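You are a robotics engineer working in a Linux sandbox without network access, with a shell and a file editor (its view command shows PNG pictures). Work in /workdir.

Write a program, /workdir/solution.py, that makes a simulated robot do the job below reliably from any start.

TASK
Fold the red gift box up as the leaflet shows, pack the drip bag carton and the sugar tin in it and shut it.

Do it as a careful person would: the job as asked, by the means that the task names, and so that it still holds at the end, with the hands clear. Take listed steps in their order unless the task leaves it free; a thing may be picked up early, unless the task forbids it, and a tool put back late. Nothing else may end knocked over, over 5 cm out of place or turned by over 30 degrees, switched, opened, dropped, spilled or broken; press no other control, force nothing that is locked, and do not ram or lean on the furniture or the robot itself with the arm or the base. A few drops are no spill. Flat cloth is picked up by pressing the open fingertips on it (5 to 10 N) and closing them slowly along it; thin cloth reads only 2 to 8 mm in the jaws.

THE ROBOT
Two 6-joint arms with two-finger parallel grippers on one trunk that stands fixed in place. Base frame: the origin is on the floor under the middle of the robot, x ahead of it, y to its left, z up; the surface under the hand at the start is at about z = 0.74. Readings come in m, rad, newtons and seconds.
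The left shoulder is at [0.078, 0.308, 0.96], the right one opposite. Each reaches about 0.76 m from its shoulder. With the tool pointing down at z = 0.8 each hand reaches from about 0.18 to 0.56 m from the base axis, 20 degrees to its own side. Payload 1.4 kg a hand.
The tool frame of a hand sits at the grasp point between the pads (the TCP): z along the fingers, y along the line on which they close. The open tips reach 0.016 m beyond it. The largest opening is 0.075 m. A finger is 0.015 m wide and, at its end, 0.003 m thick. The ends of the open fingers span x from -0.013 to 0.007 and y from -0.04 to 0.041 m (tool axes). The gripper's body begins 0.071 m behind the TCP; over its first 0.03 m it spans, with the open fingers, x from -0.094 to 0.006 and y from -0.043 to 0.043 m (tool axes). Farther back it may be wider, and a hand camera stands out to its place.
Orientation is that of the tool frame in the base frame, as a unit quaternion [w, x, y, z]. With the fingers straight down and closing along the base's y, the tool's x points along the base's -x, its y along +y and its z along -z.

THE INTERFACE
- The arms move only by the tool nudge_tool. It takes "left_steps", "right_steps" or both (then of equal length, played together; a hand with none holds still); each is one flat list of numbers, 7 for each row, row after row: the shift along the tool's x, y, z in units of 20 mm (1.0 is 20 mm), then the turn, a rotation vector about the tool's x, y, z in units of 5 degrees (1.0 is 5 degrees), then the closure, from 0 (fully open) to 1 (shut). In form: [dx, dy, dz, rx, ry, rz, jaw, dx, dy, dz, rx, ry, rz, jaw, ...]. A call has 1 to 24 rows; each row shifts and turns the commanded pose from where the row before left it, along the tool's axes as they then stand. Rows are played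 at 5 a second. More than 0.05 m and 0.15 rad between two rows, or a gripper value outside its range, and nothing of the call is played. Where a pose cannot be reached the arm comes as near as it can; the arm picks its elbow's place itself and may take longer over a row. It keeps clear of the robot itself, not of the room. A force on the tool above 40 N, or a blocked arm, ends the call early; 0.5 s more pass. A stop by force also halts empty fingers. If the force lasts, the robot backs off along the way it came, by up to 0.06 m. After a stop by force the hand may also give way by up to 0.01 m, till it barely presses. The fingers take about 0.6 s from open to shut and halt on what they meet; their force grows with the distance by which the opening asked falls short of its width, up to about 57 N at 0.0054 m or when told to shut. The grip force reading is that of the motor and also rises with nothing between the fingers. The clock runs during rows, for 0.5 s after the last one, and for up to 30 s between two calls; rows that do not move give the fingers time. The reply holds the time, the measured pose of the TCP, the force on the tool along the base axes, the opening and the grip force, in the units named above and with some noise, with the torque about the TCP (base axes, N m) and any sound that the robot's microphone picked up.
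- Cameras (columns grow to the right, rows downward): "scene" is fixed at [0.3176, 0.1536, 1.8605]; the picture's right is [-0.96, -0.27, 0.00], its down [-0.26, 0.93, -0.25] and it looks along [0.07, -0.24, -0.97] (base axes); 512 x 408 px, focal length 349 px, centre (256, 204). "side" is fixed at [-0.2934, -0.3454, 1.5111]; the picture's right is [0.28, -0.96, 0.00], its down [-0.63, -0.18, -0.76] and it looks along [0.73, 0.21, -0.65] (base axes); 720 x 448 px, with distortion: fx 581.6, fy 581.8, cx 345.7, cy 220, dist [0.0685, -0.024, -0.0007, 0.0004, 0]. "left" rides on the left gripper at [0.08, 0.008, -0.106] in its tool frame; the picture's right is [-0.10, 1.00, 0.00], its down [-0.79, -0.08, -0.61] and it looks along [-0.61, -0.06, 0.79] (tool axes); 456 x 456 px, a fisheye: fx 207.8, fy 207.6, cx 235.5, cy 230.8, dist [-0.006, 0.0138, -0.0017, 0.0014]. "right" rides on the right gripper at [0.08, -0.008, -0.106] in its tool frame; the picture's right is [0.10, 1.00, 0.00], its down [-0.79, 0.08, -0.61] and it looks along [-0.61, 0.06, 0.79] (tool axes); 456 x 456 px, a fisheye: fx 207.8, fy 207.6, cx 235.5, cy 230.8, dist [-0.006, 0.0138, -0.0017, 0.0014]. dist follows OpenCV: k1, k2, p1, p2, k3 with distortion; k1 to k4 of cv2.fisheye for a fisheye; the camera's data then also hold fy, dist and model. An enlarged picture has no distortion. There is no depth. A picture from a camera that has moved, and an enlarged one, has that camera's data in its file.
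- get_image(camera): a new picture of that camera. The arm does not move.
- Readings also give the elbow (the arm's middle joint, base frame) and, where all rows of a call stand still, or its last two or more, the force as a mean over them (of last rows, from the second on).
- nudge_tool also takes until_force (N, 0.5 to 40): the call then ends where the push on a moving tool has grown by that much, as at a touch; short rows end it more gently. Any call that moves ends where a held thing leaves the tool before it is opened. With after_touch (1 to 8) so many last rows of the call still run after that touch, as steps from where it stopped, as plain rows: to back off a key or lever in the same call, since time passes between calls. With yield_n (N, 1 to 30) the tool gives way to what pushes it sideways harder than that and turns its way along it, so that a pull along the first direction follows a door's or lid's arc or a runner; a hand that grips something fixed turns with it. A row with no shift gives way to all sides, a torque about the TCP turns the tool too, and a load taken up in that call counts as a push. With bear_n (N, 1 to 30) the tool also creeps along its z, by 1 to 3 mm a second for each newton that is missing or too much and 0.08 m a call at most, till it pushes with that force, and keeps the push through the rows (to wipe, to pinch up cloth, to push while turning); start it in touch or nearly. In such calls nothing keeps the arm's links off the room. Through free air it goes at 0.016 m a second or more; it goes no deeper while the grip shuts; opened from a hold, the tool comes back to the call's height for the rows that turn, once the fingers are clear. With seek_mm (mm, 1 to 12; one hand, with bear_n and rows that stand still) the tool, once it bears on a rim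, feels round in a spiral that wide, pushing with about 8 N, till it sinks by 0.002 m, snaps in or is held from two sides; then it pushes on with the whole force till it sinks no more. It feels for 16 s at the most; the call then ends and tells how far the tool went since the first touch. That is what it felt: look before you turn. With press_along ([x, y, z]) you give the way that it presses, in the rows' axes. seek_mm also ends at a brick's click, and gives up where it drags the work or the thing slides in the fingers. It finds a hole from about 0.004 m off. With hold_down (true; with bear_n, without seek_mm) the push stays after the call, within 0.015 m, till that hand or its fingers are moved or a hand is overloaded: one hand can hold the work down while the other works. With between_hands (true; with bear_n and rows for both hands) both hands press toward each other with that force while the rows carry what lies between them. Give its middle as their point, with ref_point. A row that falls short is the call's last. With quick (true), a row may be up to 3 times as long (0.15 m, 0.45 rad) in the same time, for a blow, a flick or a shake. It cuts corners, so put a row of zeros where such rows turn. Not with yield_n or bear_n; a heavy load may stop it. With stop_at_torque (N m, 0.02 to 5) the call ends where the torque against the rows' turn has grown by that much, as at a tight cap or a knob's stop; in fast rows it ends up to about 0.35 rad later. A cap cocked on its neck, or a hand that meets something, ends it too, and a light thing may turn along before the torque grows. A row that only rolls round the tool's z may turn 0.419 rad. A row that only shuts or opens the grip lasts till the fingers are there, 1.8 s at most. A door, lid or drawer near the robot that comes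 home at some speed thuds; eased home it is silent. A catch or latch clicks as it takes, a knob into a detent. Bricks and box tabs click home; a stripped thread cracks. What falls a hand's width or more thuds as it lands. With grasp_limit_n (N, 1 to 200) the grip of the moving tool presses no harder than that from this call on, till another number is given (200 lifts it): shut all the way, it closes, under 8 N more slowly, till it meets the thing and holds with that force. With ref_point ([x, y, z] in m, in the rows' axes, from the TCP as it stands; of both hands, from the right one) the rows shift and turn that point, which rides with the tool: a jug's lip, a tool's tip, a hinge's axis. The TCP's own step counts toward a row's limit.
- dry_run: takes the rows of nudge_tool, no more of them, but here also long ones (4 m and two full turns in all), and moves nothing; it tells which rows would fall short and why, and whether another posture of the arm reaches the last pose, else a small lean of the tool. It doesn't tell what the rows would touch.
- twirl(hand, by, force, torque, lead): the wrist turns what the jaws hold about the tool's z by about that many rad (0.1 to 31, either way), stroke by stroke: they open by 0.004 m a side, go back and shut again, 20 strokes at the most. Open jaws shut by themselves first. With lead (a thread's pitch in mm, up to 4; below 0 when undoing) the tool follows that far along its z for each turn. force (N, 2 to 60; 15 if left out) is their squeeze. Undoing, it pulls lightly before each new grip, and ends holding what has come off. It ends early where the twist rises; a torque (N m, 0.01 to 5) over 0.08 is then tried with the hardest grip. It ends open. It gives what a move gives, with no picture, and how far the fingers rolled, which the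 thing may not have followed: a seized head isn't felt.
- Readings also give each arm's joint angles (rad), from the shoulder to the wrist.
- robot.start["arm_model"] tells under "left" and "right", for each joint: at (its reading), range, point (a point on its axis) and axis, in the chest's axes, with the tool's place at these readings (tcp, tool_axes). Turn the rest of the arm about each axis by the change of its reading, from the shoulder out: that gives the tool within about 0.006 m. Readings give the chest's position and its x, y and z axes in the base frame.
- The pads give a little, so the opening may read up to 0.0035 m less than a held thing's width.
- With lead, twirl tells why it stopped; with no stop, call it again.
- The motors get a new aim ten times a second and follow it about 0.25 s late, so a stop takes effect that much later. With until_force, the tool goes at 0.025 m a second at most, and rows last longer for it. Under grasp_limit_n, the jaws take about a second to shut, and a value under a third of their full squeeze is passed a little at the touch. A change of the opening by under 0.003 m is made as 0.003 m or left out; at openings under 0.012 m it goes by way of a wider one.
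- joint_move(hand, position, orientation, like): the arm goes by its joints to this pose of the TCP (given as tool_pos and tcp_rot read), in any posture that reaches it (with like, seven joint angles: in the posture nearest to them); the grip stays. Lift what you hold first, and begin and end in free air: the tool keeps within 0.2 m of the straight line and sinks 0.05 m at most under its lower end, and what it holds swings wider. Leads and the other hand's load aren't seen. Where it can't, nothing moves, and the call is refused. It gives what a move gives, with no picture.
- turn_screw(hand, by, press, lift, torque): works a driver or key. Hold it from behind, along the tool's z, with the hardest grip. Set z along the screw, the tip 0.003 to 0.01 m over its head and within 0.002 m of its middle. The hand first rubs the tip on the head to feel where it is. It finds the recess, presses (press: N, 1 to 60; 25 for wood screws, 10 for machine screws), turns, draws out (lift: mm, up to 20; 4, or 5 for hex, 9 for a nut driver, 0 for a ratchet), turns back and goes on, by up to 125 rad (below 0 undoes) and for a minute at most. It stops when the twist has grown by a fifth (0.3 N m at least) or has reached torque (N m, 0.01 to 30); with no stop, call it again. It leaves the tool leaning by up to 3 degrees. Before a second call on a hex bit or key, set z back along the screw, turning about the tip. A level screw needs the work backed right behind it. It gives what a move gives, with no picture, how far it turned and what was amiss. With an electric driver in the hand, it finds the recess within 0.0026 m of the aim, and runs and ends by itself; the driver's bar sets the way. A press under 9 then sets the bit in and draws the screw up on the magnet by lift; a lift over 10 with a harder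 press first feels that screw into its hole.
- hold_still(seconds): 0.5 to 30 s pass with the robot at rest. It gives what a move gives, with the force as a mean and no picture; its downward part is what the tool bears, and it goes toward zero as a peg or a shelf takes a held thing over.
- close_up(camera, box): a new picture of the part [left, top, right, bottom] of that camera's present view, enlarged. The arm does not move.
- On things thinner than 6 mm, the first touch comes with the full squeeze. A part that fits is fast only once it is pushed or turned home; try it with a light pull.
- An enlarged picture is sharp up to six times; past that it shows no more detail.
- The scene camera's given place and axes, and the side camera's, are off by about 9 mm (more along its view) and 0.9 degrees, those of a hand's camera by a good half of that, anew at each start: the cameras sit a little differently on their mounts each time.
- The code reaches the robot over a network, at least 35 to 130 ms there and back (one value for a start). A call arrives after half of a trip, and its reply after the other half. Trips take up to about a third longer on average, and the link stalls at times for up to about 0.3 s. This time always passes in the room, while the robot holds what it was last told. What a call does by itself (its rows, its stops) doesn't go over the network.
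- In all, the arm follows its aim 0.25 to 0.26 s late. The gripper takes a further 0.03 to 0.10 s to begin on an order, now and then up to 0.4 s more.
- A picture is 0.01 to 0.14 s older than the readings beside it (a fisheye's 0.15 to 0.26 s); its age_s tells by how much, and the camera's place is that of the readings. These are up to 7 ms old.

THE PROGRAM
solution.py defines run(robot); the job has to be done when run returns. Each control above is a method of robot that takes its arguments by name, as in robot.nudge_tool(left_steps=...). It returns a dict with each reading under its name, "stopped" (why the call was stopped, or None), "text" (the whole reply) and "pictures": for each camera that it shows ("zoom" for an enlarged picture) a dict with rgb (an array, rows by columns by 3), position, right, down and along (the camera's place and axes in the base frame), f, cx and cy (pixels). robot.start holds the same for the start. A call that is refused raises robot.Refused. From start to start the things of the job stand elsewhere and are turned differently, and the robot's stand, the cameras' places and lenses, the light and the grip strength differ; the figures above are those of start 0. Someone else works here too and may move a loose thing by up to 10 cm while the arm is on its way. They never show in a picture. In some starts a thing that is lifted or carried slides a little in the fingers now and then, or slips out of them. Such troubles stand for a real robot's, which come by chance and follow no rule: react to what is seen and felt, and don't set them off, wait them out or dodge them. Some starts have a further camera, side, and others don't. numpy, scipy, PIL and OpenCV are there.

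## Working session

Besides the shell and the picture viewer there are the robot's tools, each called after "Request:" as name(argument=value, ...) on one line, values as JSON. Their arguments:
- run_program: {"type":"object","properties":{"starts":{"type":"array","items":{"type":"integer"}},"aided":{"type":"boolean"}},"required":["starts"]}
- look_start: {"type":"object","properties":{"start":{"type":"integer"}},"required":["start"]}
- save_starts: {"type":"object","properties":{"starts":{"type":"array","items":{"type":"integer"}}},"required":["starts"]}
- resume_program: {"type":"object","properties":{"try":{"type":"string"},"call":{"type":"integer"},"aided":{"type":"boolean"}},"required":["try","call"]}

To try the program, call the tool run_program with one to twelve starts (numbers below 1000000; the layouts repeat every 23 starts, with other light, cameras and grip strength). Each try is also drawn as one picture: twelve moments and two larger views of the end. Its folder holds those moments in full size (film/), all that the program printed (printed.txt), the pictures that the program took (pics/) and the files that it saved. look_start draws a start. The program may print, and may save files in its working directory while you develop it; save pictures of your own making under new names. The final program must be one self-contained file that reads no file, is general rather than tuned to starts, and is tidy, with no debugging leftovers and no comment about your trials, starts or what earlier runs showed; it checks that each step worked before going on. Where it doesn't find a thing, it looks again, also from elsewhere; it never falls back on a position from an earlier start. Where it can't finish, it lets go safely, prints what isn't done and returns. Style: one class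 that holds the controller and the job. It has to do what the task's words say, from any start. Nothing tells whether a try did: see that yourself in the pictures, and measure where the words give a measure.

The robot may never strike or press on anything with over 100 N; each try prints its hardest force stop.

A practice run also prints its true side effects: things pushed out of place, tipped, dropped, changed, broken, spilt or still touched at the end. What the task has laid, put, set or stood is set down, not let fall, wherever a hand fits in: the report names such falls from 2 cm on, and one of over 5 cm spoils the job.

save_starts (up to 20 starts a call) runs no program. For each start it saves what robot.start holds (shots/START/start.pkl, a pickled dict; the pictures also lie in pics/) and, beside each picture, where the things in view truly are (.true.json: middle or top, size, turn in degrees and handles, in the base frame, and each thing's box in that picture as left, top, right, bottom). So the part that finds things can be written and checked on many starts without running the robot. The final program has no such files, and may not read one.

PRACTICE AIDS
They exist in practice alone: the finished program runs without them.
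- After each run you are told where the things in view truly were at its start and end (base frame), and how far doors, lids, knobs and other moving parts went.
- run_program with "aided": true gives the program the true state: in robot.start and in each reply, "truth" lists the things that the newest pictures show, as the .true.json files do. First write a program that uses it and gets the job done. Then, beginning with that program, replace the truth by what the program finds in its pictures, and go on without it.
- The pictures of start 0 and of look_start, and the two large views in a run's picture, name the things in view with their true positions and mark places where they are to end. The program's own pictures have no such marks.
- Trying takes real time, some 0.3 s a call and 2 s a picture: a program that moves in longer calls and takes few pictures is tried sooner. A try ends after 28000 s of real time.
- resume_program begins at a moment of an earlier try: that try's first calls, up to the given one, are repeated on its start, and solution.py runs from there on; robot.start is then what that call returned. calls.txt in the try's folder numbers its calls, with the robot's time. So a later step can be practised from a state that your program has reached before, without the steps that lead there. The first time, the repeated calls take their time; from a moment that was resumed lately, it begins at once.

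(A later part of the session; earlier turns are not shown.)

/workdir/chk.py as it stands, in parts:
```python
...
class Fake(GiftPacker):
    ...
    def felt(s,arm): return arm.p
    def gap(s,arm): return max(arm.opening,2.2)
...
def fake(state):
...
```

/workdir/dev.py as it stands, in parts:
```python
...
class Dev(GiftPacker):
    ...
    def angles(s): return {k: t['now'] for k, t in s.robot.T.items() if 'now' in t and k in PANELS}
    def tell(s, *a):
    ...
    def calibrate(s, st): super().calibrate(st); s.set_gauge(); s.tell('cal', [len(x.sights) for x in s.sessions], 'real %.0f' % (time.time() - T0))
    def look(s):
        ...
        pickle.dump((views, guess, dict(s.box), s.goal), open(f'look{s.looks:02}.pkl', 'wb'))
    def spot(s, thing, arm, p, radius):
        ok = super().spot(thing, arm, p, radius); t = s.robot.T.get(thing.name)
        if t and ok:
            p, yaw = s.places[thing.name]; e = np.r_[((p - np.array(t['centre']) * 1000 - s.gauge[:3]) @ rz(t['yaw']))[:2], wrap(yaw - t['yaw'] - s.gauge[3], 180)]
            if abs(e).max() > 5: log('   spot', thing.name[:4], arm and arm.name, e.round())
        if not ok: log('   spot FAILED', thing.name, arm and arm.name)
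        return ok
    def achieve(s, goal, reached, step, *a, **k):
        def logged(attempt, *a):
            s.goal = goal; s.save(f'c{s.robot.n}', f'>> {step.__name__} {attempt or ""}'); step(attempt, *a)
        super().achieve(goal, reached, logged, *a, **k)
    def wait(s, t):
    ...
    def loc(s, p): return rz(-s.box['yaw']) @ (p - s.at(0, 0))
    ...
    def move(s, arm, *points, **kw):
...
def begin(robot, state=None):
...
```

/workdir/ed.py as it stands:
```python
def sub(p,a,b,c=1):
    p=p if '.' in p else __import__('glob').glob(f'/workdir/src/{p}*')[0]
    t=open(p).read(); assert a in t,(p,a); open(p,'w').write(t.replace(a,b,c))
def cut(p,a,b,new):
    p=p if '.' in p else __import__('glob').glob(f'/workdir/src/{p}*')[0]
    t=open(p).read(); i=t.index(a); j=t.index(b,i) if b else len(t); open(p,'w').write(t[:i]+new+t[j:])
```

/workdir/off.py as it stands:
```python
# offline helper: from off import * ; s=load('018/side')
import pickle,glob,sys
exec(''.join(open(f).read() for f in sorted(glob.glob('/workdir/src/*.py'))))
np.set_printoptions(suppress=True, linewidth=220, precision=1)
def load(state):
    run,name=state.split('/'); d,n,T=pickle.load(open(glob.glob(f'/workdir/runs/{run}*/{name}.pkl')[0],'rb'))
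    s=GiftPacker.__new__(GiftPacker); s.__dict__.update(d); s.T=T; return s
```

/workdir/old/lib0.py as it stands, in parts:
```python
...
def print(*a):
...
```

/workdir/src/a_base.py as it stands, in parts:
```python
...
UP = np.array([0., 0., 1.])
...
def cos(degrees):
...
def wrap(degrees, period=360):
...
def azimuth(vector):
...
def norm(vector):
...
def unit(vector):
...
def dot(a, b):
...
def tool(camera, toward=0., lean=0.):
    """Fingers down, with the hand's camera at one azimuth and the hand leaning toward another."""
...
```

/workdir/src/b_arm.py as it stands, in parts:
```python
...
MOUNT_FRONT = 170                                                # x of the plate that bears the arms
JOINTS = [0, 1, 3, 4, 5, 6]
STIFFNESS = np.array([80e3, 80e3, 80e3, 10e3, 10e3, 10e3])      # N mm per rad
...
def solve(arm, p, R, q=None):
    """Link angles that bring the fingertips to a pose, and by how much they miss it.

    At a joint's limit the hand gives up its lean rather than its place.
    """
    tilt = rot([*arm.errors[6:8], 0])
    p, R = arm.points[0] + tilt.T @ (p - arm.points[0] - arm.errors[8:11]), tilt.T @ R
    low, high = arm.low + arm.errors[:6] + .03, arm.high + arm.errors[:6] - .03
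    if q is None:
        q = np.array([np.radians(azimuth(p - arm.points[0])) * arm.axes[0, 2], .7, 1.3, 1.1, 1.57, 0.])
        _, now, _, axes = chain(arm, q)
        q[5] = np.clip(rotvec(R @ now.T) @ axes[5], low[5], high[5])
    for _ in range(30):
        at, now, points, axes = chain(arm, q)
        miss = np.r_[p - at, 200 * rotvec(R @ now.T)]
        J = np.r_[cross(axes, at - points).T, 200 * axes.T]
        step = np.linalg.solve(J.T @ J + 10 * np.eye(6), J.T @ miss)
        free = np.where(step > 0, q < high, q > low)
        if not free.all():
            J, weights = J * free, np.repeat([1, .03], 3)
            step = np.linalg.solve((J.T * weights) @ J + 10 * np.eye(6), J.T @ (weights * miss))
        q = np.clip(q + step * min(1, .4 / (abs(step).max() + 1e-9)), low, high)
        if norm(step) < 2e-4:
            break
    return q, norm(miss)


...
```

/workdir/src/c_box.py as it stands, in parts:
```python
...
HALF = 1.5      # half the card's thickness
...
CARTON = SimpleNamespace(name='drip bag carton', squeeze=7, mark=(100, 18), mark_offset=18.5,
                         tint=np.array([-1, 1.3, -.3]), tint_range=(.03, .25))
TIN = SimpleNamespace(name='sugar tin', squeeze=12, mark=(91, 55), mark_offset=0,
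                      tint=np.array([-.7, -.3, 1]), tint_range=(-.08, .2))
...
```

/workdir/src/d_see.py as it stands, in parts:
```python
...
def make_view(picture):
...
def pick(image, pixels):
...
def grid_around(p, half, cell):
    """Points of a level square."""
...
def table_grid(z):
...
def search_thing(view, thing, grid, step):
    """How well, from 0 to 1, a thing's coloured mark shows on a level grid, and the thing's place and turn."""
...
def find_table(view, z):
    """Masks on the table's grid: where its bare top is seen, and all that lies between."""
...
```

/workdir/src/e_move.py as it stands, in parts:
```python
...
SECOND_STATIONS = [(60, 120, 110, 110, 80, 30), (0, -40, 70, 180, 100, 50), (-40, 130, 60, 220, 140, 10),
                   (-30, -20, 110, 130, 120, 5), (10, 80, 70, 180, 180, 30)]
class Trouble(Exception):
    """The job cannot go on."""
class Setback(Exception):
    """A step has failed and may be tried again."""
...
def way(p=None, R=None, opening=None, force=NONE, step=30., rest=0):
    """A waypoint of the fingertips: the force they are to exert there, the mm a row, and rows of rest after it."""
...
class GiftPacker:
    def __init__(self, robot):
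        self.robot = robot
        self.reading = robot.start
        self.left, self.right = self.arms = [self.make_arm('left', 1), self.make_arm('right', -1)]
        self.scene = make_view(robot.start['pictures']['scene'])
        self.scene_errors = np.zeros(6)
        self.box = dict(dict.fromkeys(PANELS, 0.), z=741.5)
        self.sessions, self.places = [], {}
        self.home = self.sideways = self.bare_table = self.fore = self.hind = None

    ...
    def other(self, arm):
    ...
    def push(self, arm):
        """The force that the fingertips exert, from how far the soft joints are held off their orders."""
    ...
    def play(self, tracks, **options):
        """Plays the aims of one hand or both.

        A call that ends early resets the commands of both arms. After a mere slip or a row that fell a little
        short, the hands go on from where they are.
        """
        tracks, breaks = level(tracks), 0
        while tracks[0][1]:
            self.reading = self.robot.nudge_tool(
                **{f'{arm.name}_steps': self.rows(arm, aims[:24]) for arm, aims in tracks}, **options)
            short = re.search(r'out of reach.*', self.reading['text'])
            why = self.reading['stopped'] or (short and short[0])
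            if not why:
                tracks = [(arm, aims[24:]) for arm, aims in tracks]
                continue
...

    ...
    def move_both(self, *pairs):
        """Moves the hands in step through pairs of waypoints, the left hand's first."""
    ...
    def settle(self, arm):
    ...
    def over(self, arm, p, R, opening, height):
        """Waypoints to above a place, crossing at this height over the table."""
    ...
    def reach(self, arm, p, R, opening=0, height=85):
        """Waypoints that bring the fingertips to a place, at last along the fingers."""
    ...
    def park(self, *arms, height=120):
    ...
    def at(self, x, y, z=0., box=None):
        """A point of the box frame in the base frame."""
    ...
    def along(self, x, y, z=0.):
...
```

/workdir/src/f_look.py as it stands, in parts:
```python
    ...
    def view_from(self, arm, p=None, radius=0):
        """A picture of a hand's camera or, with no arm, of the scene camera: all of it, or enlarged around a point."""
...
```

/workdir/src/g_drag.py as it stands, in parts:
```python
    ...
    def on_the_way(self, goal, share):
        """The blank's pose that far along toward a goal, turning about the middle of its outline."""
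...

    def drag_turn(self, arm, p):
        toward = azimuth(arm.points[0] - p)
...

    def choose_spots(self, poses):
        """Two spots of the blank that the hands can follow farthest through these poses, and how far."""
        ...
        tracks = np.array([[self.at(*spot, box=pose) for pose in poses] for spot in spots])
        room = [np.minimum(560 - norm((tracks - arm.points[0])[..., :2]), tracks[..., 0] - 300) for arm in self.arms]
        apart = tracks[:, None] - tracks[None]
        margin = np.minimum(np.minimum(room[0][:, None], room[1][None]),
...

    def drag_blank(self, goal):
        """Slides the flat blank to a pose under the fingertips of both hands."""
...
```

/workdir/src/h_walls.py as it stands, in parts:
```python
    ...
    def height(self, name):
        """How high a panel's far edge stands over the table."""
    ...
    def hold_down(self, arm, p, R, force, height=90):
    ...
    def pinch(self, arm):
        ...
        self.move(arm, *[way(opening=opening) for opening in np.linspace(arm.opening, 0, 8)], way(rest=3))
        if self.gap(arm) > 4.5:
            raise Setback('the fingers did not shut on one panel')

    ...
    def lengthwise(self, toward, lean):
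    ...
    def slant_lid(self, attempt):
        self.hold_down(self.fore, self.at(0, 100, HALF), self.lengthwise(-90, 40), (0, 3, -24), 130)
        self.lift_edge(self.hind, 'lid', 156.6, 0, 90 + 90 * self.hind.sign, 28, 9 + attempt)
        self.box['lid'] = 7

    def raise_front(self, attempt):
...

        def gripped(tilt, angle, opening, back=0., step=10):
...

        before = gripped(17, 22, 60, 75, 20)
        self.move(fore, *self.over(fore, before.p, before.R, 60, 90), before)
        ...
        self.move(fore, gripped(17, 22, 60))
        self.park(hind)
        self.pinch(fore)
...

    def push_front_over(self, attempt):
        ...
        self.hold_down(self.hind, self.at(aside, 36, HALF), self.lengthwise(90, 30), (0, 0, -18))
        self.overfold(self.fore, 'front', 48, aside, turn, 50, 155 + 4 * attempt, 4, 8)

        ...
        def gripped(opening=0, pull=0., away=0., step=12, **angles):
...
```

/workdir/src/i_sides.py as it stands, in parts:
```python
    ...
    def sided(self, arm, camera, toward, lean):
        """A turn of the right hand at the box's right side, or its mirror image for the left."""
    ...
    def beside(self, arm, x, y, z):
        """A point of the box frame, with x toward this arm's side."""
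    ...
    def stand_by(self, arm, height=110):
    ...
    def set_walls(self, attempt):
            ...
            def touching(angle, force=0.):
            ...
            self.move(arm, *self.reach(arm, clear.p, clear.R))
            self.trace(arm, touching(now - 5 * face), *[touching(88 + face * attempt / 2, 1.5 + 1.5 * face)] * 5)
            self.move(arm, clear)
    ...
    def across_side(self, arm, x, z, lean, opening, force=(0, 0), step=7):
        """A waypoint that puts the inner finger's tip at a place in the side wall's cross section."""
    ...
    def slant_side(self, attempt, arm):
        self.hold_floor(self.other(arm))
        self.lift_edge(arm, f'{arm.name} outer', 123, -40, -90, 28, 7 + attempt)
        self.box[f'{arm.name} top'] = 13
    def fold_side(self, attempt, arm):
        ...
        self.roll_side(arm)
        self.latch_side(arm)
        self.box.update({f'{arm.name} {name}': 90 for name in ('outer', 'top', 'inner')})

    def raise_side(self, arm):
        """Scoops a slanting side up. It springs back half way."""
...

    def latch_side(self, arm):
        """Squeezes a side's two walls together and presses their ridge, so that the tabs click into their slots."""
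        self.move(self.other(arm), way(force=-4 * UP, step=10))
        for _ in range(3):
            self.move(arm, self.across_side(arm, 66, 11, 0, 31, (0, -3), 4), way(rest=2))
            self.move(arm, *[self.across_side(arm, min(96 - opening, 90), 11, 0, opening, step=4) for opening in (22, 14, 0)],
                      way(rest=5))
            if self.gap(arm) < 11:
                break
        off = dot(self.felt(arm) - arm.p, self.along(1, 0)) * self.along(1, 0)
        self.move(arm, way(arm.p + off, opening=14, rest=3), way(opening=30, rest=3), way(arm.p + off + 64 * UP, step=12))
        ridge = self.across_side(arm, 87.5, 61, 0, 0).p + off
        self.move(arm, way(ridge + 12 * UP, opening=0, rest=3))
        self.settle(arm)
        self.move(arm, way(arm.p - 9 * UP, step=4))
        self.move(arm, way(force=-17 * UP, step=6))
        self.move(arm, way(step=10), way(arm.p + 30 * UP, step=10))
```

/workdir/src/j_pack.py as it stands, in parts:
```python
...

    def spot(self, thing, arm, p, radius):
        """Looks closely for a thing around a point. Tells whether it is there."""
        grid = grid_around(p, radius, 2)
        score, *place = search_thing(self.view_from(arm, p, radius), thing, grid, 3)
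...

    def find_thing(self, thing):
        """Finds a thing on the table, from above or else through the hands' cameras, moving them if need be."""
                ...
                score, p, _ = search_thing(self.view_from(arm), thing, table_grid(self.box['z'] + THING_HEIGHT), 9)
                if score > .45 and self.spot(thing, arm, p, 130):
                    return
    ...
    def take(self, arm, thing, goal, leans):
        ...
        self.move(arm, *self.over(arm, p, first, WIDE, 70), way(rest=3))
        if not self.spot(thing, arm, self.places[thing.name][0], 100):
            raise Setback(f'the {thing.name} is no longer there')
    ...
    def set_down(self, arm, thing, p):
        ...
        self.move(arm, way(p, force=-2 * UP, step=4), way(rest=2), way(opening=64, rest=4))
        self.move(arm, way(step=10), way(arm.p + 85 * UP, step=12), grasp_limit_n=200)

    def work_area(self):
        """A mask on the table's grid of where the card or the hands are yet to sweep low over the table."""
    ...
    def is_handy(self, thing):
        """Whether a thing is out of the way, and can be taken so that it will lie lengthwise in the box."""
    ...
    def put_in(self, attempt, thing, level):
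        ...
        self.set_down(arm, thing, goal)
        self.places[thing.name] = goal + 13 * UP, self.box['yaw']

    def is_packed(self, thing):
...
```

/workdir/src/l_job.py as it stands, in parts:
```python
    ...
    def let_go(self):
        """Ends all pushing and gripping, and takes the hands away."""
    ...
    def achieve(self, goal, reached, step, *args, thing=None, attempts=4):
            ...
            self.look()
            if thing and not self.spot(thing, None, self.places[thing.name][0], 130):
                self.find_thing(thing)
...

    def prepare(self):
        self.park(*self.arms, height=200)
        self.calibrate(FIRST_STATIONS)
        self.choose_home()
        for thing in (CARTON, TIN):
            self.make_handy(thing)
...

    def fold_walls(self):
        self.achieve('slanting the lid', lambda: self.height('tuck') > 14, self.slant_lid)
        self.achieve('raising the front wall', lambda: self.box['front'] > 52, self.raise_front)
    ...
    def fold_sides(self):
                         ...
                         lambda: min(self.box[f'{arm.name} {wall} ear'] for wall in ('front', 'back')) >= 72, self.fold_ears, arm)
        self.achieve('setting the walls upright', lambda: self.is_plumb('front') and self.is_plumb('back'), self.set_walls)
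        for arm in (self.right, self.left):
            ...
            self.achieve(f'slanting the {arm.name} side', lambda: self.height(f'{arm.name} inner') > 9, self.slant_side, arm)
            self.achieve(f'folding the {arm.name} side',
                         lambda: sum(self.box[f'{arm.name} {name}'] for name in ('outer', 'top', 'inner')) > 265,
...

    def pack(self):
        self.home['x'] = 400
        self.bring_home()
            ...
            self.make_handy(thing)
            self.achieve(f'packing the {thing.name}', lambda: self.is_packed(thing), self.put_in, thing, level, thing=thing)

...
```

```bash
cd /workdir && python - <<'E'
from ed import *
sub('b_',"    if q is None:\n","    low[2] = STRETCHED\n    if q is None:\n")
sub('b_',"JOINTS =","STRETCHED = .36                                                  # rad of the elbow, just short of straight\nJOINTS =")
# pinch + raise_front
sub('h_',"if self.gap(arm) > 4.5:","if not .6 < self.gap(arm) < 4.5:")
cut('h_',"        before = gripped(17, 22, 60, 75, 20)","        self.park(hind)",'''        if attempt:
            self.slant_lid(attempt)
        before, scoop = gripped(11.5, 28, 68, 75, 20), gripped(11.5, 28, 68)
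        self.move(fore, *self.over(fore, before.p, before.R, 68, 90), before)
        self.hold_down(hind, self.at(0, 150, HALF), self.lengthwise(90, 20), (0, 0, -5))
        self.move(fore, way(scoop.p - self.along(0, 60), step=10), scoop)
''')
sub('h_',"28, 9 + attempt)","32, 10 + attempt)")
sub('h_',"50, 155 + 4 * attempt","50, 150 + 4 * attempt")
sub('i_',"28, 7 + attempt)","28, 8.2 + attempt)")
sub('i_',"touching(88 + face * attempt / 2, 1.5 + 1.5 * face)","touching(87 + face * (attempt - 2.5), 1.2 + 1.2 * face)")
sub('l_',"self.set_walls)","self.set_walls,\n                     attempts=7)")
# spot
cut('j_',"        grid = grid_around(p, radius, 2)","    def find_thing",'''        for _ in range(3):
            score, found, yaw = search_thing(self.view_from(arm, p, 120), thing, grid_around(p, 120, 2), 3)
            if score > .62 and norm(found - p) < 45:
                self.places[thing.name] = found, yaw
                return True
            if score < .4 or norm(found - p) < 45:
                break
            p = found
        return False

''')
sub('j_',"def spot(self, thing, arm, p, radius)","def spot(self, thing, arm, p)"); sub('j_',"arm, p, 130)","arm, p)"); sub('j_',"[0], 100)","[0])"); sub('l_',"[0], 130)","[0])")
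sub('dev.py',"arm, p, radius)","arm, p)",2)
sub('j_',"        self.places[thing.name] = goal + 13 * UP, self.box['yaw']\n","")
sub('j_',"step=12), grasp_limit_n=200)\n","step=12), grasp_limit_n=200)\n        self.places[thing.name] = p + 13 * UP, azimuth(arm.R[:, 0])\n")
# table + drag
sub('e_',"self.bare_table = self.fore","self.table = self.bare_table = self.fore")
cut('g_',"    def drag_turn(","    def choose_spots",'''    def on_table(self, p):
        """How far inside the table's edges these points lie."""
        return pick(self.table, (np.array(p, ndmin=3)[..., :2] - table_grid(0)[0, 0, :2]) / 4)

    def drag_turn(self, arm, p):
        toward = azimuth(arm.points[0] - p)
        return tool(toward + 30 * arm.sign, toward - 25 * arm.sign, np.interp(p[0], [300, 420], [3, 27]))

''')
sub('g_',"        room = [np.minimum(560 - norm((tracks - arm.points[0])[..., :2]), tracks[..., 0] - 300) for arm in self.arms]\n","        ground = np.minimum(tracks[..., 0] - 305, self.on_table(tracks) - 25)\n        room = [np.minimum(560 - norm((tracks - arm.points[0])[..., :2]), ground) for arm in self.arms]\n")
cut('g_',"    def drag_blank(",None,'''    def lies_at(self, goal, shift, turn):
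        return norm(self.at(0, 0) - self.at(0, 0, box=goal)) < shift and abs(wrap(goal['yaw'] - self.box['yaw'])) < turn

    def drag_blank(self, attempt):
        """Slides the flat blank under the fingertips of both hands toward where it lies sideways."""
        poses = [self.on_the_way(self.sideways, share) for share in np.linspace(0, 1, 17)]
        spots, count = self.choose_spots(poses)
        tracks = np.array([[self.at(*spot, HALF, pose) for pose in poses[:max(count, 2)]] for spot in spots])
        for arm, track in zip(self.arms, tracks):
            self.move(arm, *self.over(arm, track[0], self.drag_turn(arm, track[0]), 0, 90), way(track[0] + 15 * UP))
        pairs = [[way(track[0], step=6) for track in tracks], [way(force=-8 * UP, step=6)] * 2]
        for i in range(1, tracks.shape[1]):
            pairs.append([way(track[i], self.drag_turn(arm, track[i]), force=3 * unit(track[i] - track[i - 1]) - 8 * UP,
                              step=20) for arm, track in zip(self.arms, tracks)])
        self.move_both(*pairs)
        self.move_both([way(self.felt(arm), force=-4 * UP, step=6) for arm in self.arms])
        self.move_both([way(arm.p + 40 * UP, step=10) for arm in self.arms])
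''')
cut('l_',"    def achieve(","    def prepare",'''    def achieve(self, goal, reached, step, *args, check=None, attempts=4):
        """Takes a step and looks at what came of it, till its goal is reached."""
        for attempt in range(attempts):
            if reached():
                return
            try:
                step(attempt, *args)
                self.park(*sorted(self.arms, key=lambda arm: norm(arm.force)))
            except Setback as setback:
                print(f'{goal}: {setback}')
                self.let_go()
            (check or self.look)()
        if not reached():
            raise Trouble(f'{goal} failed {attempts} times')

    def choose_home(self, width, least):
        """Picks the place where the box is worked on: near the robot, but with the table under this much of it."""
        x = np.arange(least, 451.)
        inside = self.on_table([[(ahead, y) for ahead in x] for y in (-width / 2, width / 2)]).min(0)
        self.home = dict(x=x[np.minimum(inside, 56).argmax()], y=0, z=self.box['z'], yaw=-90)

''')
cut('l_',"        self.choose_home()\n","    def fold_walls",'''        self.bare_table, whole = find_table(self.view_from(None), self.box['z'])
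        self.table = 4 * cv2.distanceTransform(whole, cv2.DIST_L2, 5)
        self.choose_home(460, 400)
        self.hind, self.fore = self.arms if cos(self.box['yaw']) > 0 else self.arms[::-1]
        self.sideways = dict(self.home, x=max(self.home['x'], 420), y=-50 * self.hind.sign, yaw=90 - 90 * self.hind.sign)
        for thing in (CARTON, TIN):
            self.make_handy(thing)
        self.achieve('sliding the flat box within reach', lambda: self.lies_at(self.sideways, 15, 6), self.drag_blank,
                     check=self.find_blank, attempts=9)
        self.calibrate(SECOND_STATIONS)

    def check_thing(self, thing):
        if not self.spot(thing, None, self.places[thing.name][0]):
            self.find_thing(thing)

    def make_handy(self, thing):
        self.find_thing(thing)
        self.achieve(f'putting the {thing.name} aside', lambda: self.is_handy(thing), self.put_aside, thing,
                     check=lambda: self.check_thing(thing))

    def bring_home(self):
        self.achieve('turning the box', lambda: self.lies_at(self.home, 22, 8), self.turn_box)

''')
sub('l_',"self.home['x'] = 400","self.choose_home(100, 392)")
sub('l_',"level, thing=thing)","level,\n                         check=lambda: (self.look(), self.check_thing(thing)))")
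sub('l_',"self.height('tuck') > 14","self.height('tuck') > 16")
E
cat > t3.py <<'E'
from chk import *
import json
s=fake('018/side')
for n in range(23):
    st=pickle.load(open(f'shots/{n}/start.pkl','rb')); v=make_view(st['pictures']['scene']); T={}
    for f in glob.glob(f'shots/{n}/pics/*.true.json'):
        j=json.load(open(f)); T.update({t['name']:t for t in (j if isinstance(j,list) else j.get('things',j))})
    b=T['red gift box']; s.box.update(x=b['centre'][0]*1000,y=b['centre'][1]*1000,yaw=b['yaw'])
    s.table=4*cv2.distanceTransform(find_table(v,741)[1],cv2.DIST_L2,5); s.choose_home(460,400); s.hind=s.left if cos(b['yaw'])>0 else s.right
    s.sideways=dict(s.home,x=max(s.home['x'],420),y=-50*s.hind.sign,yaw=90-90*s.hind.sign); k=0
    while not s.lies_at(s.sideways,15,6) and k<9:
        poses=[s.on_the_way(s.sideways,a) for a in np.linspace(0,1,17)]; c=s.choose_spots(poses)[1]; s.drag_blank(0); s.park(*s.arms); s.box=poses[max(c,2)-1]; k+=1
    print(f"{n}:{s.home['x']:.0f}/{k}",end=' '); s.tell('')
E
python t3.py | cut -c1-260
./mk - <<'E'
def main(robot):
    s=begin(robot,'068_start44/c494')
    for arm in s.arms:
        R=s.sided(arm,180,-90,10); p=s.beside(arm,88,0,62)
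        s.stand_by(arm); s.move(arm,*s.over(arm,p,R,0,100),way(p+10*UP,step=10)); s.settle(arm); s.move(arm,way(arm.p-10*UP,step=4))
        for f in (3,8,13,17,21,25,29,3):
            s.move(arm,way(force=-f*UP,step=6)); s.tell(f,s.loc(s.felt(arm)),s.push(arm),s.reading[arm.name+'_wrist_force'],s.reading.get('heard'))
        s.stand_by(arm)
E
```

```text
0:409/2 1:400/1 2:400/1 3:400/1 4:400/1 5:415/1 6:406/1 7:400/1 8:400/1 9:400/1 10:433/1 11:400/1 12:450/2 13:400/1 14:450/2 15:400/1 16:400/2 17:450/2 18:400/1 19:436/2 20:400/1 21:400/2 22:400/2 
```

Request:
resume_program(try="068_start44", call=494, aided=true)

```text
start 44: the program ran to its end; ended at 1262 s after 32 calls; force stops 0; side effects: none; picture: runs/069_start44/film.png
truly, at the start (base frame, m): red gift box middle [0.458, -0.028, 0.751], turned -107.0 degrees; drip bag carton middle [0.478, 0.31, 0.758], turned 95.0 degrees; red gift box inside top [0.462, -0.029, 0.752], turned -107.0 degrees; sugar tin middle [0.367, -0.343, 0.758], turned -140.0 degrees; red gift box right front ear middle [0.346, -0.112, 0.751], turned to -0.0 degrees (shut 90.0, open 0.0); red gift box right wall top middle [0.412, -0.176, 0.751], turned to 0.0 degrees (shut 90.0, open 0.0); red gift box right inner wall middle [0.403, -0.207, 0.751], turned to 0.0 degrees (shut 90.0, open 0.0); red gift box right outer wall middle [0.422, -0.145, 0.751], turned to -0.0 degrees (shut 90.0, open 0.0); red gift box front wall middle [0.379, -0.003, 0.751], turned to 0.0 degrees (shut 90.0, open 0.0); red gift box right back ear middle [0.503, -0.16, 0.751], turned to 0.0 degrees (shut 90.0, open 0.0); red gift box back wall middle [0.538, -0.052, 0.751], turned to -0.0 degrees (shut 90.0, open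 0.0); red gift box left front ear middle [0.413, 0.105, 0.751], turned to -0.0 degrees (shut 90.0, open 0.0); red gift box right lid wing middle [0.586, -0.175, 0.751], turned to 0.0 degrees (shut 90.0, open 0.0); red gift box left outer wall middle [0.495, 0.09, 0.751], turned to -0.0 degrees (shut 90.0, open 0.0); red gift box lid middle [0.616, -0.076, 0.751], turned to -0.0 degrees (shut 90.0, open 0.0); red gift box left wall top middle [0.504, 0.121, 0.751], turned to 0.0 degrees (shut 90.0, open 0.0)
truly, at the end (base frame, m): red gift box middle [0.41, -0.008, 0.751], turned -89.0 degrees; drip bag carton middle [0.477, 0.342, 0.758], turned -169.0 degrees; red gift box inside top [0.414, -0.008, 0.752], turned -89.0 degrees; sugar tin middle [0.365, -0.459, 0.758], turned -163.0 degrees; red gift box right wall top middle [0.411, -0.098, 0.811], turned to 70.0 degrees (shut 90.0, open 0.0); red gift box left wall top middle [0.409, 0.083, 0.811], turned to 70.7 degrees (shut 90.0, open 0.0); red gift box right lid wing middle [0.503, -0.11, 0.85], turned to -0.1 degrees (shut 90.0, open 0.0); red gift box right outer wall middle [0.411, -0.101, 0.78], turned to 89.6 degrees (shut 90.0, open 0.0); red gift box left outer wall middle [0.409, 0.086, 0.78], turned to 89.5 degrees (shut 90.0, open 0.0); red gift box right front ear middle [0.378, -0.098, 0.78], turned to 89.5 degrees (shut 90.0, open 0.0); red gift box left front ear middle [0.376, 0.082, 0.78], turned to 89.4 degrees (shut 90.0, open 0.0); red gift box left lid wing middle [0.5, 0.097, 0.85], turned to 0.0 degrees (shut 90.0, open 0.0); red gift box right inner wall middle [0.411, -0.093, 0.783], turned to 106.2 degrees (shut 90.0, open 0.0); red gift box left inner wall middle [0.409, 0.077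, 0.783], turned to 103.9 degrees (shut 90.0, open 0.0); red gift box right back ear middle [0.443, -0.098, 0.78], turned to 89.5 degrees (shut 90.0, open 0.0); red gift box left back ear middle [0.441, 0.083, 0.78], turned to 89.4 degrees (shut 90.0, open 0.0)
truly, parts that move: red gift box right front ear turns from 90 (shut) to 0 (open) degrees: -0 at the start, -71.9 to 154.7 on the way, 89.5 at the end; red gift box right wall top turns from 90 (shut) to 0 (open) degrees: 0 at the start, 0 to 98.2 on the way, 70 at the end; red gift box right inner wall turns from 90 (shut) to 0 (open) degrees: 0 at the start, -0.6 to 109.2 on the way, 106.2 at the end; red gift box right outer wall turns from 90 (shut) to 0 (open) degrees: -0 at the start, -0.2 to 89.9 on the way, 89.6 at the end; red gift box front wall turns from 90 (shut) to 0 (open) degrees: 0 at the start, 0 to 159 on the way, 85.9 at the end; red gift box right back ear turns from 90 (shut) to 0 (open) degrees: 0 at the start, -75.5 to 150.6 on the way, 89.5 at the end; red gift box back wall turns from 90 (shut) to 0 (open) degrees: -0 at the start, -0.2 to 160.1 on the way, 86.2 at the end; red gift box left front ear turns from 90 (shut) to 0 (open) degrees: -0 at the start, -71.9 to 156 on the way, 89.4 at the end
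```

```bash
cd /workdir && ./L | cut -c1-150
```

```text
 IK MISS 497 (21, 'left', [408.0, 83.0, 826.0], [0.46, 0.44, 1.89, 0.67, 1.6, 1.96])
 IK MISS 498 (21, 'left', [408.0, 83.0, 826.0], [0.46, 0.44, 1.89, 0.67, 1.6, 1.96])
 IK MISS 499 (21, 'left', [408.0, 83.0, 827.0], [0.46, 0.44, 1.88, 0.67, 1.6, 1.96])
 IK MISS 500 (21, 'left', [409.0, 82.0, 827.0], [0.46, 0.44, 1.88, 0.67, 1.6, 1.96])
 IK MISS 501 (21, 'left', [409.0, 82.0, 817.0], [0.46, 0.46, 1.9, 0.64, 1.6, 1.96])
 IK MISS 502 (21, 'left', [409.0, 82.0, 817.0], [0.46, 0.46, 1.9, 0.64, 1.6, 1.96])
[502] 3 [-88. 1.1 60.9] [-0.6 0.4 -1.4] [-0.4, -0.4, 5.0] None front=86 LI=105 LO=90 LT=70
 IK MISS 503 (21, 'left', [409.0, 82.0, 817.0], [0.46, 0.46, 1.9, 0.64, 1.6, 1.96])
[503] 8 [-87.1 1.3 61.3] [-0.6 0.4 -6.2] [0.3, -1.1, 10.5] None 
 IK MISS 504 (21, 'left', [409.0, 82.0, 817.0], [0.46, 0.46, 1.9, 0.64, 1.6, 1.96])
[504] 13 [-89.1 1.7 61.] [-0.5 0. -11.6] [-0.1, -0.8, 13.8] None 
 IK MISS 505 (21, 'left', [409.0, 82.0, 817.0], [0.46, 0.46, 1.9, 0.64, 1.6, 1.96])
[505] 17 [-87.4 0.7 60.8] [-0.7 0.2 -14.9] [-0.8, 1.5, 17.1] None 
 IK MISS 506 (21, 'left', [409.0, 82.0, 817.0], [0.46, 0.46, 1.9, 0.64, 1.6, 1.96])
[506] 21 [-87.5 0.4 60.7] [-0.8 0.2 -18.9] [0.1, -0.4, 22.1] None LI=104
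 IK MISS 507 (21, 'left', [409.0, 82.0, 817.0], [0.46, 0.46, 1.9, 0.64, 1.6, 1.96])
[507] 25 [-88.9 -0.9 56.] [-1.3 0.7 -21.6] [-0.5, 0.1, 24.4] None LT=71
 IK MISS 508 (21, 'left', [409.0, 82.0, 817.0], [0.46, 0.46, 1.9, 0.64, 1.6, 1.96])
[508] 29 [-89.4 0.6 58.2] [-1.4 0.5 -26.] [-0.1, 0.3, 28.7] None 
 IK MISS 509 (21, 'left', [409.0, 82.0, 817.0], [0.46, 0.46, 1.9, 0.64, 1.6, 1.96])
[509] 3 [-87.7 0.3 61.2] [-0.5 0.5 -1.6] [-0.5, 1.1, 2.3] None RI=107
 IK MISS 510 (23, 'left', [401.0, 82.0, 864.0], [0.47, 0.36, 1.84, 0.8, 1.6, 1.96])
[518] 3 [88. -0.7 61.8] [-0.4 -0.1 -1.6] [0.4, -0.3, 5.3] None 
[519] 8 [88.5 -0. 61.8] [-0.4 -0.1 -6.7] [-0.6, -0.8, 8.3] None 
[520] 13 [88.7 0.1 61.7] [-0.6 -0.2 -11.5] [0.3, -0.8, 15.6] None RT=70
[521] 17 [88.8 0.6 61.9] [-0.6 -0.1 -15.6] [-0.5, -0.8, 18.4] None RI=106
[522] 21 [88.7 -0.9 61.3] [-0.8 -0.3 -19.4] [-0.7, 0.6, 22.1] None 
[523] 25 [89.8 -0.6 59.2] [-1.2 -0.6 -22.6] [-0.5, -0.4, 25.2] None 
[524] 29 [89.4 -0.8 59.1] [-1.4 -0.7 -26.4] [0.3, 0.5, 28.3] None 
[525] 3 [88.9 -0.1 61.3] [-0.7 -0.3 -1.3] [-2.1, -1.6, 4.2] None 
```

```bash
cd /workdir; ./mk - <<'E'
def main(robot):
    s=begin(robot,'068_start44/c494')
    for arm,lims in zip(s.arms,(((22,5),(22,15),(16,15),(12,15),(12,20)),((14,0),(14,8),(14,14),(14,20)))):
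        def say(*a): s.tell(*a,s.loc(s.felt(arm)),s.push(arm),'gap %.1f'%s.gap(arm),s.reading[arm.name+'_grip_force'],[s.angles()[f'{arm.name} {k}'] for k in ('outer','top','inner')])
        w=s.across_side(arm,72,11,0,31); s.stand_by(arm); s.move(arm,*s.reach(arm,w.p,w.R,31,100))
        s.move(arm, *[s.across_side(arm, min(96 - opening, 90), 11, 0, opening, step=4) for opening in (22, 14, 0)], way(rest=5)); say('sq')
        for lim,f in lims:
            s.move(arm,way(force=-f*UP,step=8,rest=3),grasp_limit_n=lim); say(lim,f)
        s.move(arm,way(step=15),way(opening=30,rest=3),grasp_limit_n=200); say('open')
        s.stand_by(arm); s.wait(5); say('end')
E
```

```text
(no output)
```

Request:
resume_program(try="068_start44", call=494, aided=true)

```text
start 44: the program ran to its end; ended at 1262 s after 21 calls; force stops 0; side effects: none; picture: runs/070_start44/film.png
truly, at the start (base frame, m): red gift box middle [0.458, -0.028, 0.751], turned -107.0 degrees; drip bag carton middle [0.478, 0.31, 0.758], turned 95.0 degrees; red gift box inside top [0.462, -0.029, 0.752], turned -107.0 degrees; sugar tin middle [0.367, -0.343, 0.758], turned -140.0 degrees; red gift box right front ear middle [0.346, -0.112, 0.751], turned to -0.0 degrees (shut 90.0, open 0.0); red gift box right wall top middle [0.412, -0.176, 0.751], turned to 0.0 degrees (shut 90.0, open 0.0); red gift box right inner wall middle [0.403, -0.207, 0.751], turned to 0.0 degrees (shut 90.0, open 0.0); red gift box right outer wall middle [0.422, -0.145, 0.751], turned to -0.0 degrees (shut 90.0, open 0.0); red gift box front wall middle [0.379, -0.003, 0.751], turned to 0.0 degrees (shut 90.0, open 0.0); red gift box right back ear middle [0.503, -0.16, 0.751],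 turned to 0.0 degrees (shut 90.0, open 0.0); red gift box back wall middle [0.538, -0.052, 0.751], turned to -0.0 degrees (shut 90.0, open 0.0); red gift box left front ear middle [0.413, 0.105, 0.751], turned to -0.0 degrees (shut 90.0, open 0.0); red gift box right lid wing middle [0.586, -0.175, 0.751], turned to 0.0 degrees (shut 90.0, open 0.0); red gift box left outer wall middle [0.495, 0.09, 0.751], turned to -0.0 degrees (shut 90.0, open 0.0); red gift box lid middle [0.616, -0.076, 0.751], turned to -0.0 degrees (shut 90.0, open 0.0); red gift box left wall top middle [0.504, 0.121, 0.751], turned to 0.0 degrees (shut 90.0, open 0.0)
truly, at the end (base frame, m): red gift box middle [0.406, -0.009, 0.751], turned -88.0 degrees; drip bag carton middle [0.477, 0.342, 0.758], turned -169.0 degrees; red gift box inside top [0.41, -0.009, 0.752], turned -88.0 degrees; sugar tin middle [0.365, -0.459, 0.758], turned -163.0 degrees; red gift box right wall top middle [0.409, -0.099, 0.81], turned to 78.0 degrees (shut 90.0, open 0.0); red gift box left wall top middle [0.404, 0.081, 0.81], turned to 80.5 degrees (shut 90.0, open 0.0); red gift box right outer wall middle [0.409, -0.102, 0.78], turned to 89.6 degrees (shut 90.0, open 0.0); red gift box right front ear middle [0.377, -0.1, 0.78], turned to 89.5 degrees (shut 90.0, open 0.0); red gift box left lid wing middle [0.493, 0.097, 0.851], turned to 0.0 degrees (shut 90.0, open 0.0); red gift box left outer wall middle [0.403, 0.085, 0.78], turned to 89.6 degrees (shut 90.0, open 0.0); red gift box right lid wing middle [0.499, -0.11, 0.851], turned to -0.1 degrees (shut 90.0, open 0.0); red gift box right inner wall middle [0.409, -0.095, 0.782], turned to 101.2 degrees (shut 90.0, open 0.0); red gift box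 left inner wall middle [0.404, 0.077, 0.782], turned to 98.7 degrees (shut 90.0, open 0.0); red gift box left back ear middle [0.435, 0.082, 0.78], turned to 89.5 degrees (shut 90.0, open 0.0); red gift box front wall middle [0.351, -0.011, 0.78], turned to 87.6 degrees (shut 90.0, open 0.0); red gift box lid middle [0.495, -0.006, 0.851], turned to -35.9 degrees (shut 90.0, open 0.0)
truly, parts that move: red gift box right front ear turns from 90 (shut) to 0 (open) degrees: -0 at the start, -0 to 89.5 on the way, 89.5 at the end; red gift box right wall top turns from 90 (shut) to 0 (open) degrees: 0 at the start, 0 to 78 on the way, 78 at the end; red gift box right inner wall turns from 90 (shut) to 0 (open) degrees: 0 at the start, 0 to 109.6 on the way, 101.2 at the end; red gift box right outer wall turns from 90 (shut) to 0 (open) degrees: -0 at the start, -0 to 90 on the way, 89.6 at the end; red gift box front wall turns from 90 (shut) to 0 (open) degrees: 0 at the start, 0 to 87.6 on the way, 87.6 at the end; red gift box right back ear turns from 90 (shut) to 0 (open) degrees: 0 at the start, 0 to 0 on the way, 0 at the end; red gift box back wall turns from 90 (shut) to 0 (open) degrees: -0 at the start, -0 to 87.5 on the way, 87.5 at the end; red gift box left front ear turns from 90 (shut) to 0 (open) degrees: -0 at the start, -0 to -0 on the way, -0 at the end
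```

```bash
cd /workdir && ./L | cut -c1-130
```

```text
[497] sq [-89.1 -8.6 8.9] [-0.4 0.3 1.3] gap 8.3 51.9 [90.0, 69.6, 110.5] dbox [1 -1 0 0 0] front=86 LI=110 LO=90 LT=70
[498] 22 5 [-89.8 -7.9 9.] [-0.7 0.2 -3.5] gap 8.8 22.9 [90.0, 69.8, 110.3] dbox [0 -1 0 0 0] 
[499] 22 15 [-90.4 -7.2 8.8] [-1. -0.1 -13.5] gap 8.8 22.7 [90.0, 69.9, 110.2] dbox [0 -2 0 0 0] 
[500] 16 15 [-90.9 -7.8 8.3] [-1.1 -0.1 -13.3] gap 9.0 16.7 [89.9, 70.3, 109.7] 
[501] 12 15 [-91. -8. 8.1] [-1.1 -0. -13.2] gap 9.1 11.6 [89.9, 72.7, 107.4] LI=107 LT=73
 HEARD 502 heard: click, click
[502] 12 20 [-88.6 -7. 8.6] [-1.2 -0. -18.2] gap 9.1 12.1 [89.6, 80.3, 100.0] LI=100 LT=80
[503] open [-91.5 -9.9 8.6] [-0.4 0.4 1.3] gap 30.6 0.1 [89.6, 80.5, 98.7] dbox [-1 -1 0 0 0] front=87 LI=99 RI=107
[505] dwell 
[505] end [-201.7 -20.6 119.3] [-0.4 -0.1 0.4] gap 30.6 0.1 [89.6, 80.5, 98.7] 
[508] sq [90.1 -8.4 9.4] [-0.5 -0.2 1.1] gap 8.3 52.3 [90.0, 70.5, 109.6] dbox [-1 -3 0 0 0] RI=110 RT=70
[509] 14 0 [89.6 -8.6 9.3] [-0.5 -0.3 1.1] gap 9.0 18.0 [90.0, 70.6, 109.5] 
[510] 14 8 [90.5 -8.7 9.1] [-0.7 -0.3 -6.5] gap 9.0 16.4 [89.9, 70.8, 109.3] dbox [0 -4 0 0 0] 
[511] 14 14 [89.4 -8.6 9.6] [-0.6 -0.3 -12.9] gap 9.0 15.5 [89.9, 71.3, 108.8] 
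[512] 14 20 [89.2 -7.3 9.6] [-1. -0.4 -18.5] gap 9.0 16.0 [89.7, 77.5, 102.8] RI=103 RT=78
[513] open [91.9 -9.9 7.8] [-0.7 -0.4 2.] gap 30.6 0.0 [89.6, 78.0, 101.2] dbox [1 -4 0 1 0] RI=101
[515] dwell 
[515] end [201. -20.6 119.7] [-0. -0. 0.1] gap 30.6 0.1 [89.6, 78.0, 101.2] 
```

```bash
cd /workdir; python - <<'E'
from ed import *
cut('i_',"    def latch_side(",None,'''    def latch_side(self, arm):
        """Squeezes a side's tabs over their slots, draws them in with a light grip and presses them home by the ridge."""
        clicks = self.clicks
        self.move(self.other(arm), way(force=-4 * UP, step=10))
        for _ in range(3):
            self.move(arm, self.across_side(arm, 66, 11, 0, 31, (0, -3), 4), way(rest=2))
            self.move(arm, *[self.across_side(arm, min(96 - opening, 90), 11, 0, opening, step=4) for opening in (22, 14, 0)],
                      way(rest=5))
            if self.gap(arm) < 11:
                break
        off = dot(self.felt(arm) - arm.p, self.along(1, 0)) * self.along(1, 0)
        for grip in (13, 9):
            self.move(arm, way(force=-21 * UP, step=8, rest=4), grasp_limit_n=grip)
        self.move(arm, way(arm.p + off, step=12), way(opening=30, rest=4), way(arm.p + off + 64 * UP, step=12),
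                  grasp_limit_n=200)
        ridge = self.beside(arm, 88, 0, 61) + off
        self.move(arm, way(ridge + 14 * UP, self.sided(arm, -130, -60, 20), 0, rest=3))
        self.settle(arm)
        self.move(arm, way(arm.p - 13 * UP, step=4), way(force=-23 * UP, step=6))
        self.move(arm, way(step=10), way(arm.p + 30 * UP, step=10))
        if self.clicks == clicks:
            raise Setback('the tabs did not click')
        self.latched.add(arm.name)
''')
sub('e_',"self.sessions, self.places = [], {}","self.sessions, self.places, self.latched, self.clicks = [], {}, set(), 0")
sub('e_',"            short = re.search(","            self.clicks += 'click' in str(self.reading.get('heard'))\n            short = re.search(")
sub('i_',"""        self.latch_side(arm)
        self.box.update({f'{arm.name} {name}': 90 for name in ('outer', 'top', 'inner')})
""","""        self.box.update({f'{arm.name} {name}': 90 for name in ('outer', 'top', 'inner')})
        self.latch_side(arm)
""")
cut('l_',"            self.achieve(f'folding the {arm.name} side'","    def pack(","            self.achieve(f'folding the {arm.name} side', lambda: arm.name in self.latched, self.fold_side, arm)\n\n")
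E
cat > vs.py <<'E'
from off import *
import copy
def loadlook(f):
    views,guess,truth,goal=pickle.load(open(f,'rb'))[:4]
    for v in views: v.raw=cv2.imdecode(v.image,1); v.image=cv2.GaussianBlur(v.raw.astype(np.float32),(0,0),.7)
    return views,guess,truth,goal
def sheet(rows,h=300,name='m0.png'):
    rows=[np.hstack([cv2.resize(i,(i.shape[1]*h//i.shape[0],h),interpolation=cv2.INTER_AREA) for i in r]) for r in rows]
    w=max(r.shape[1] for r in rows); cv2.imwrite(name,np.vstack([np.pad(r,((0,0),(0,w-r.shape[1]),(0,0))) for r in rows])[...,::-1])
E
python - <<'E'
from vs import *
print({n:len(glob.glob(f'runs/068_start{n}/look*')) for n in (25,28,31,36,44)})
sheet([[v.raw for v in loadlook(f'runs/068_start{n}/look{k:02}.pkl')[0]] for n,k in ((28,5),(31,10),(36,16),(44,21))],380)
E
```

```text
{25: 7, 28: 23, 31: 26, 36: 25, 44: 23}
```

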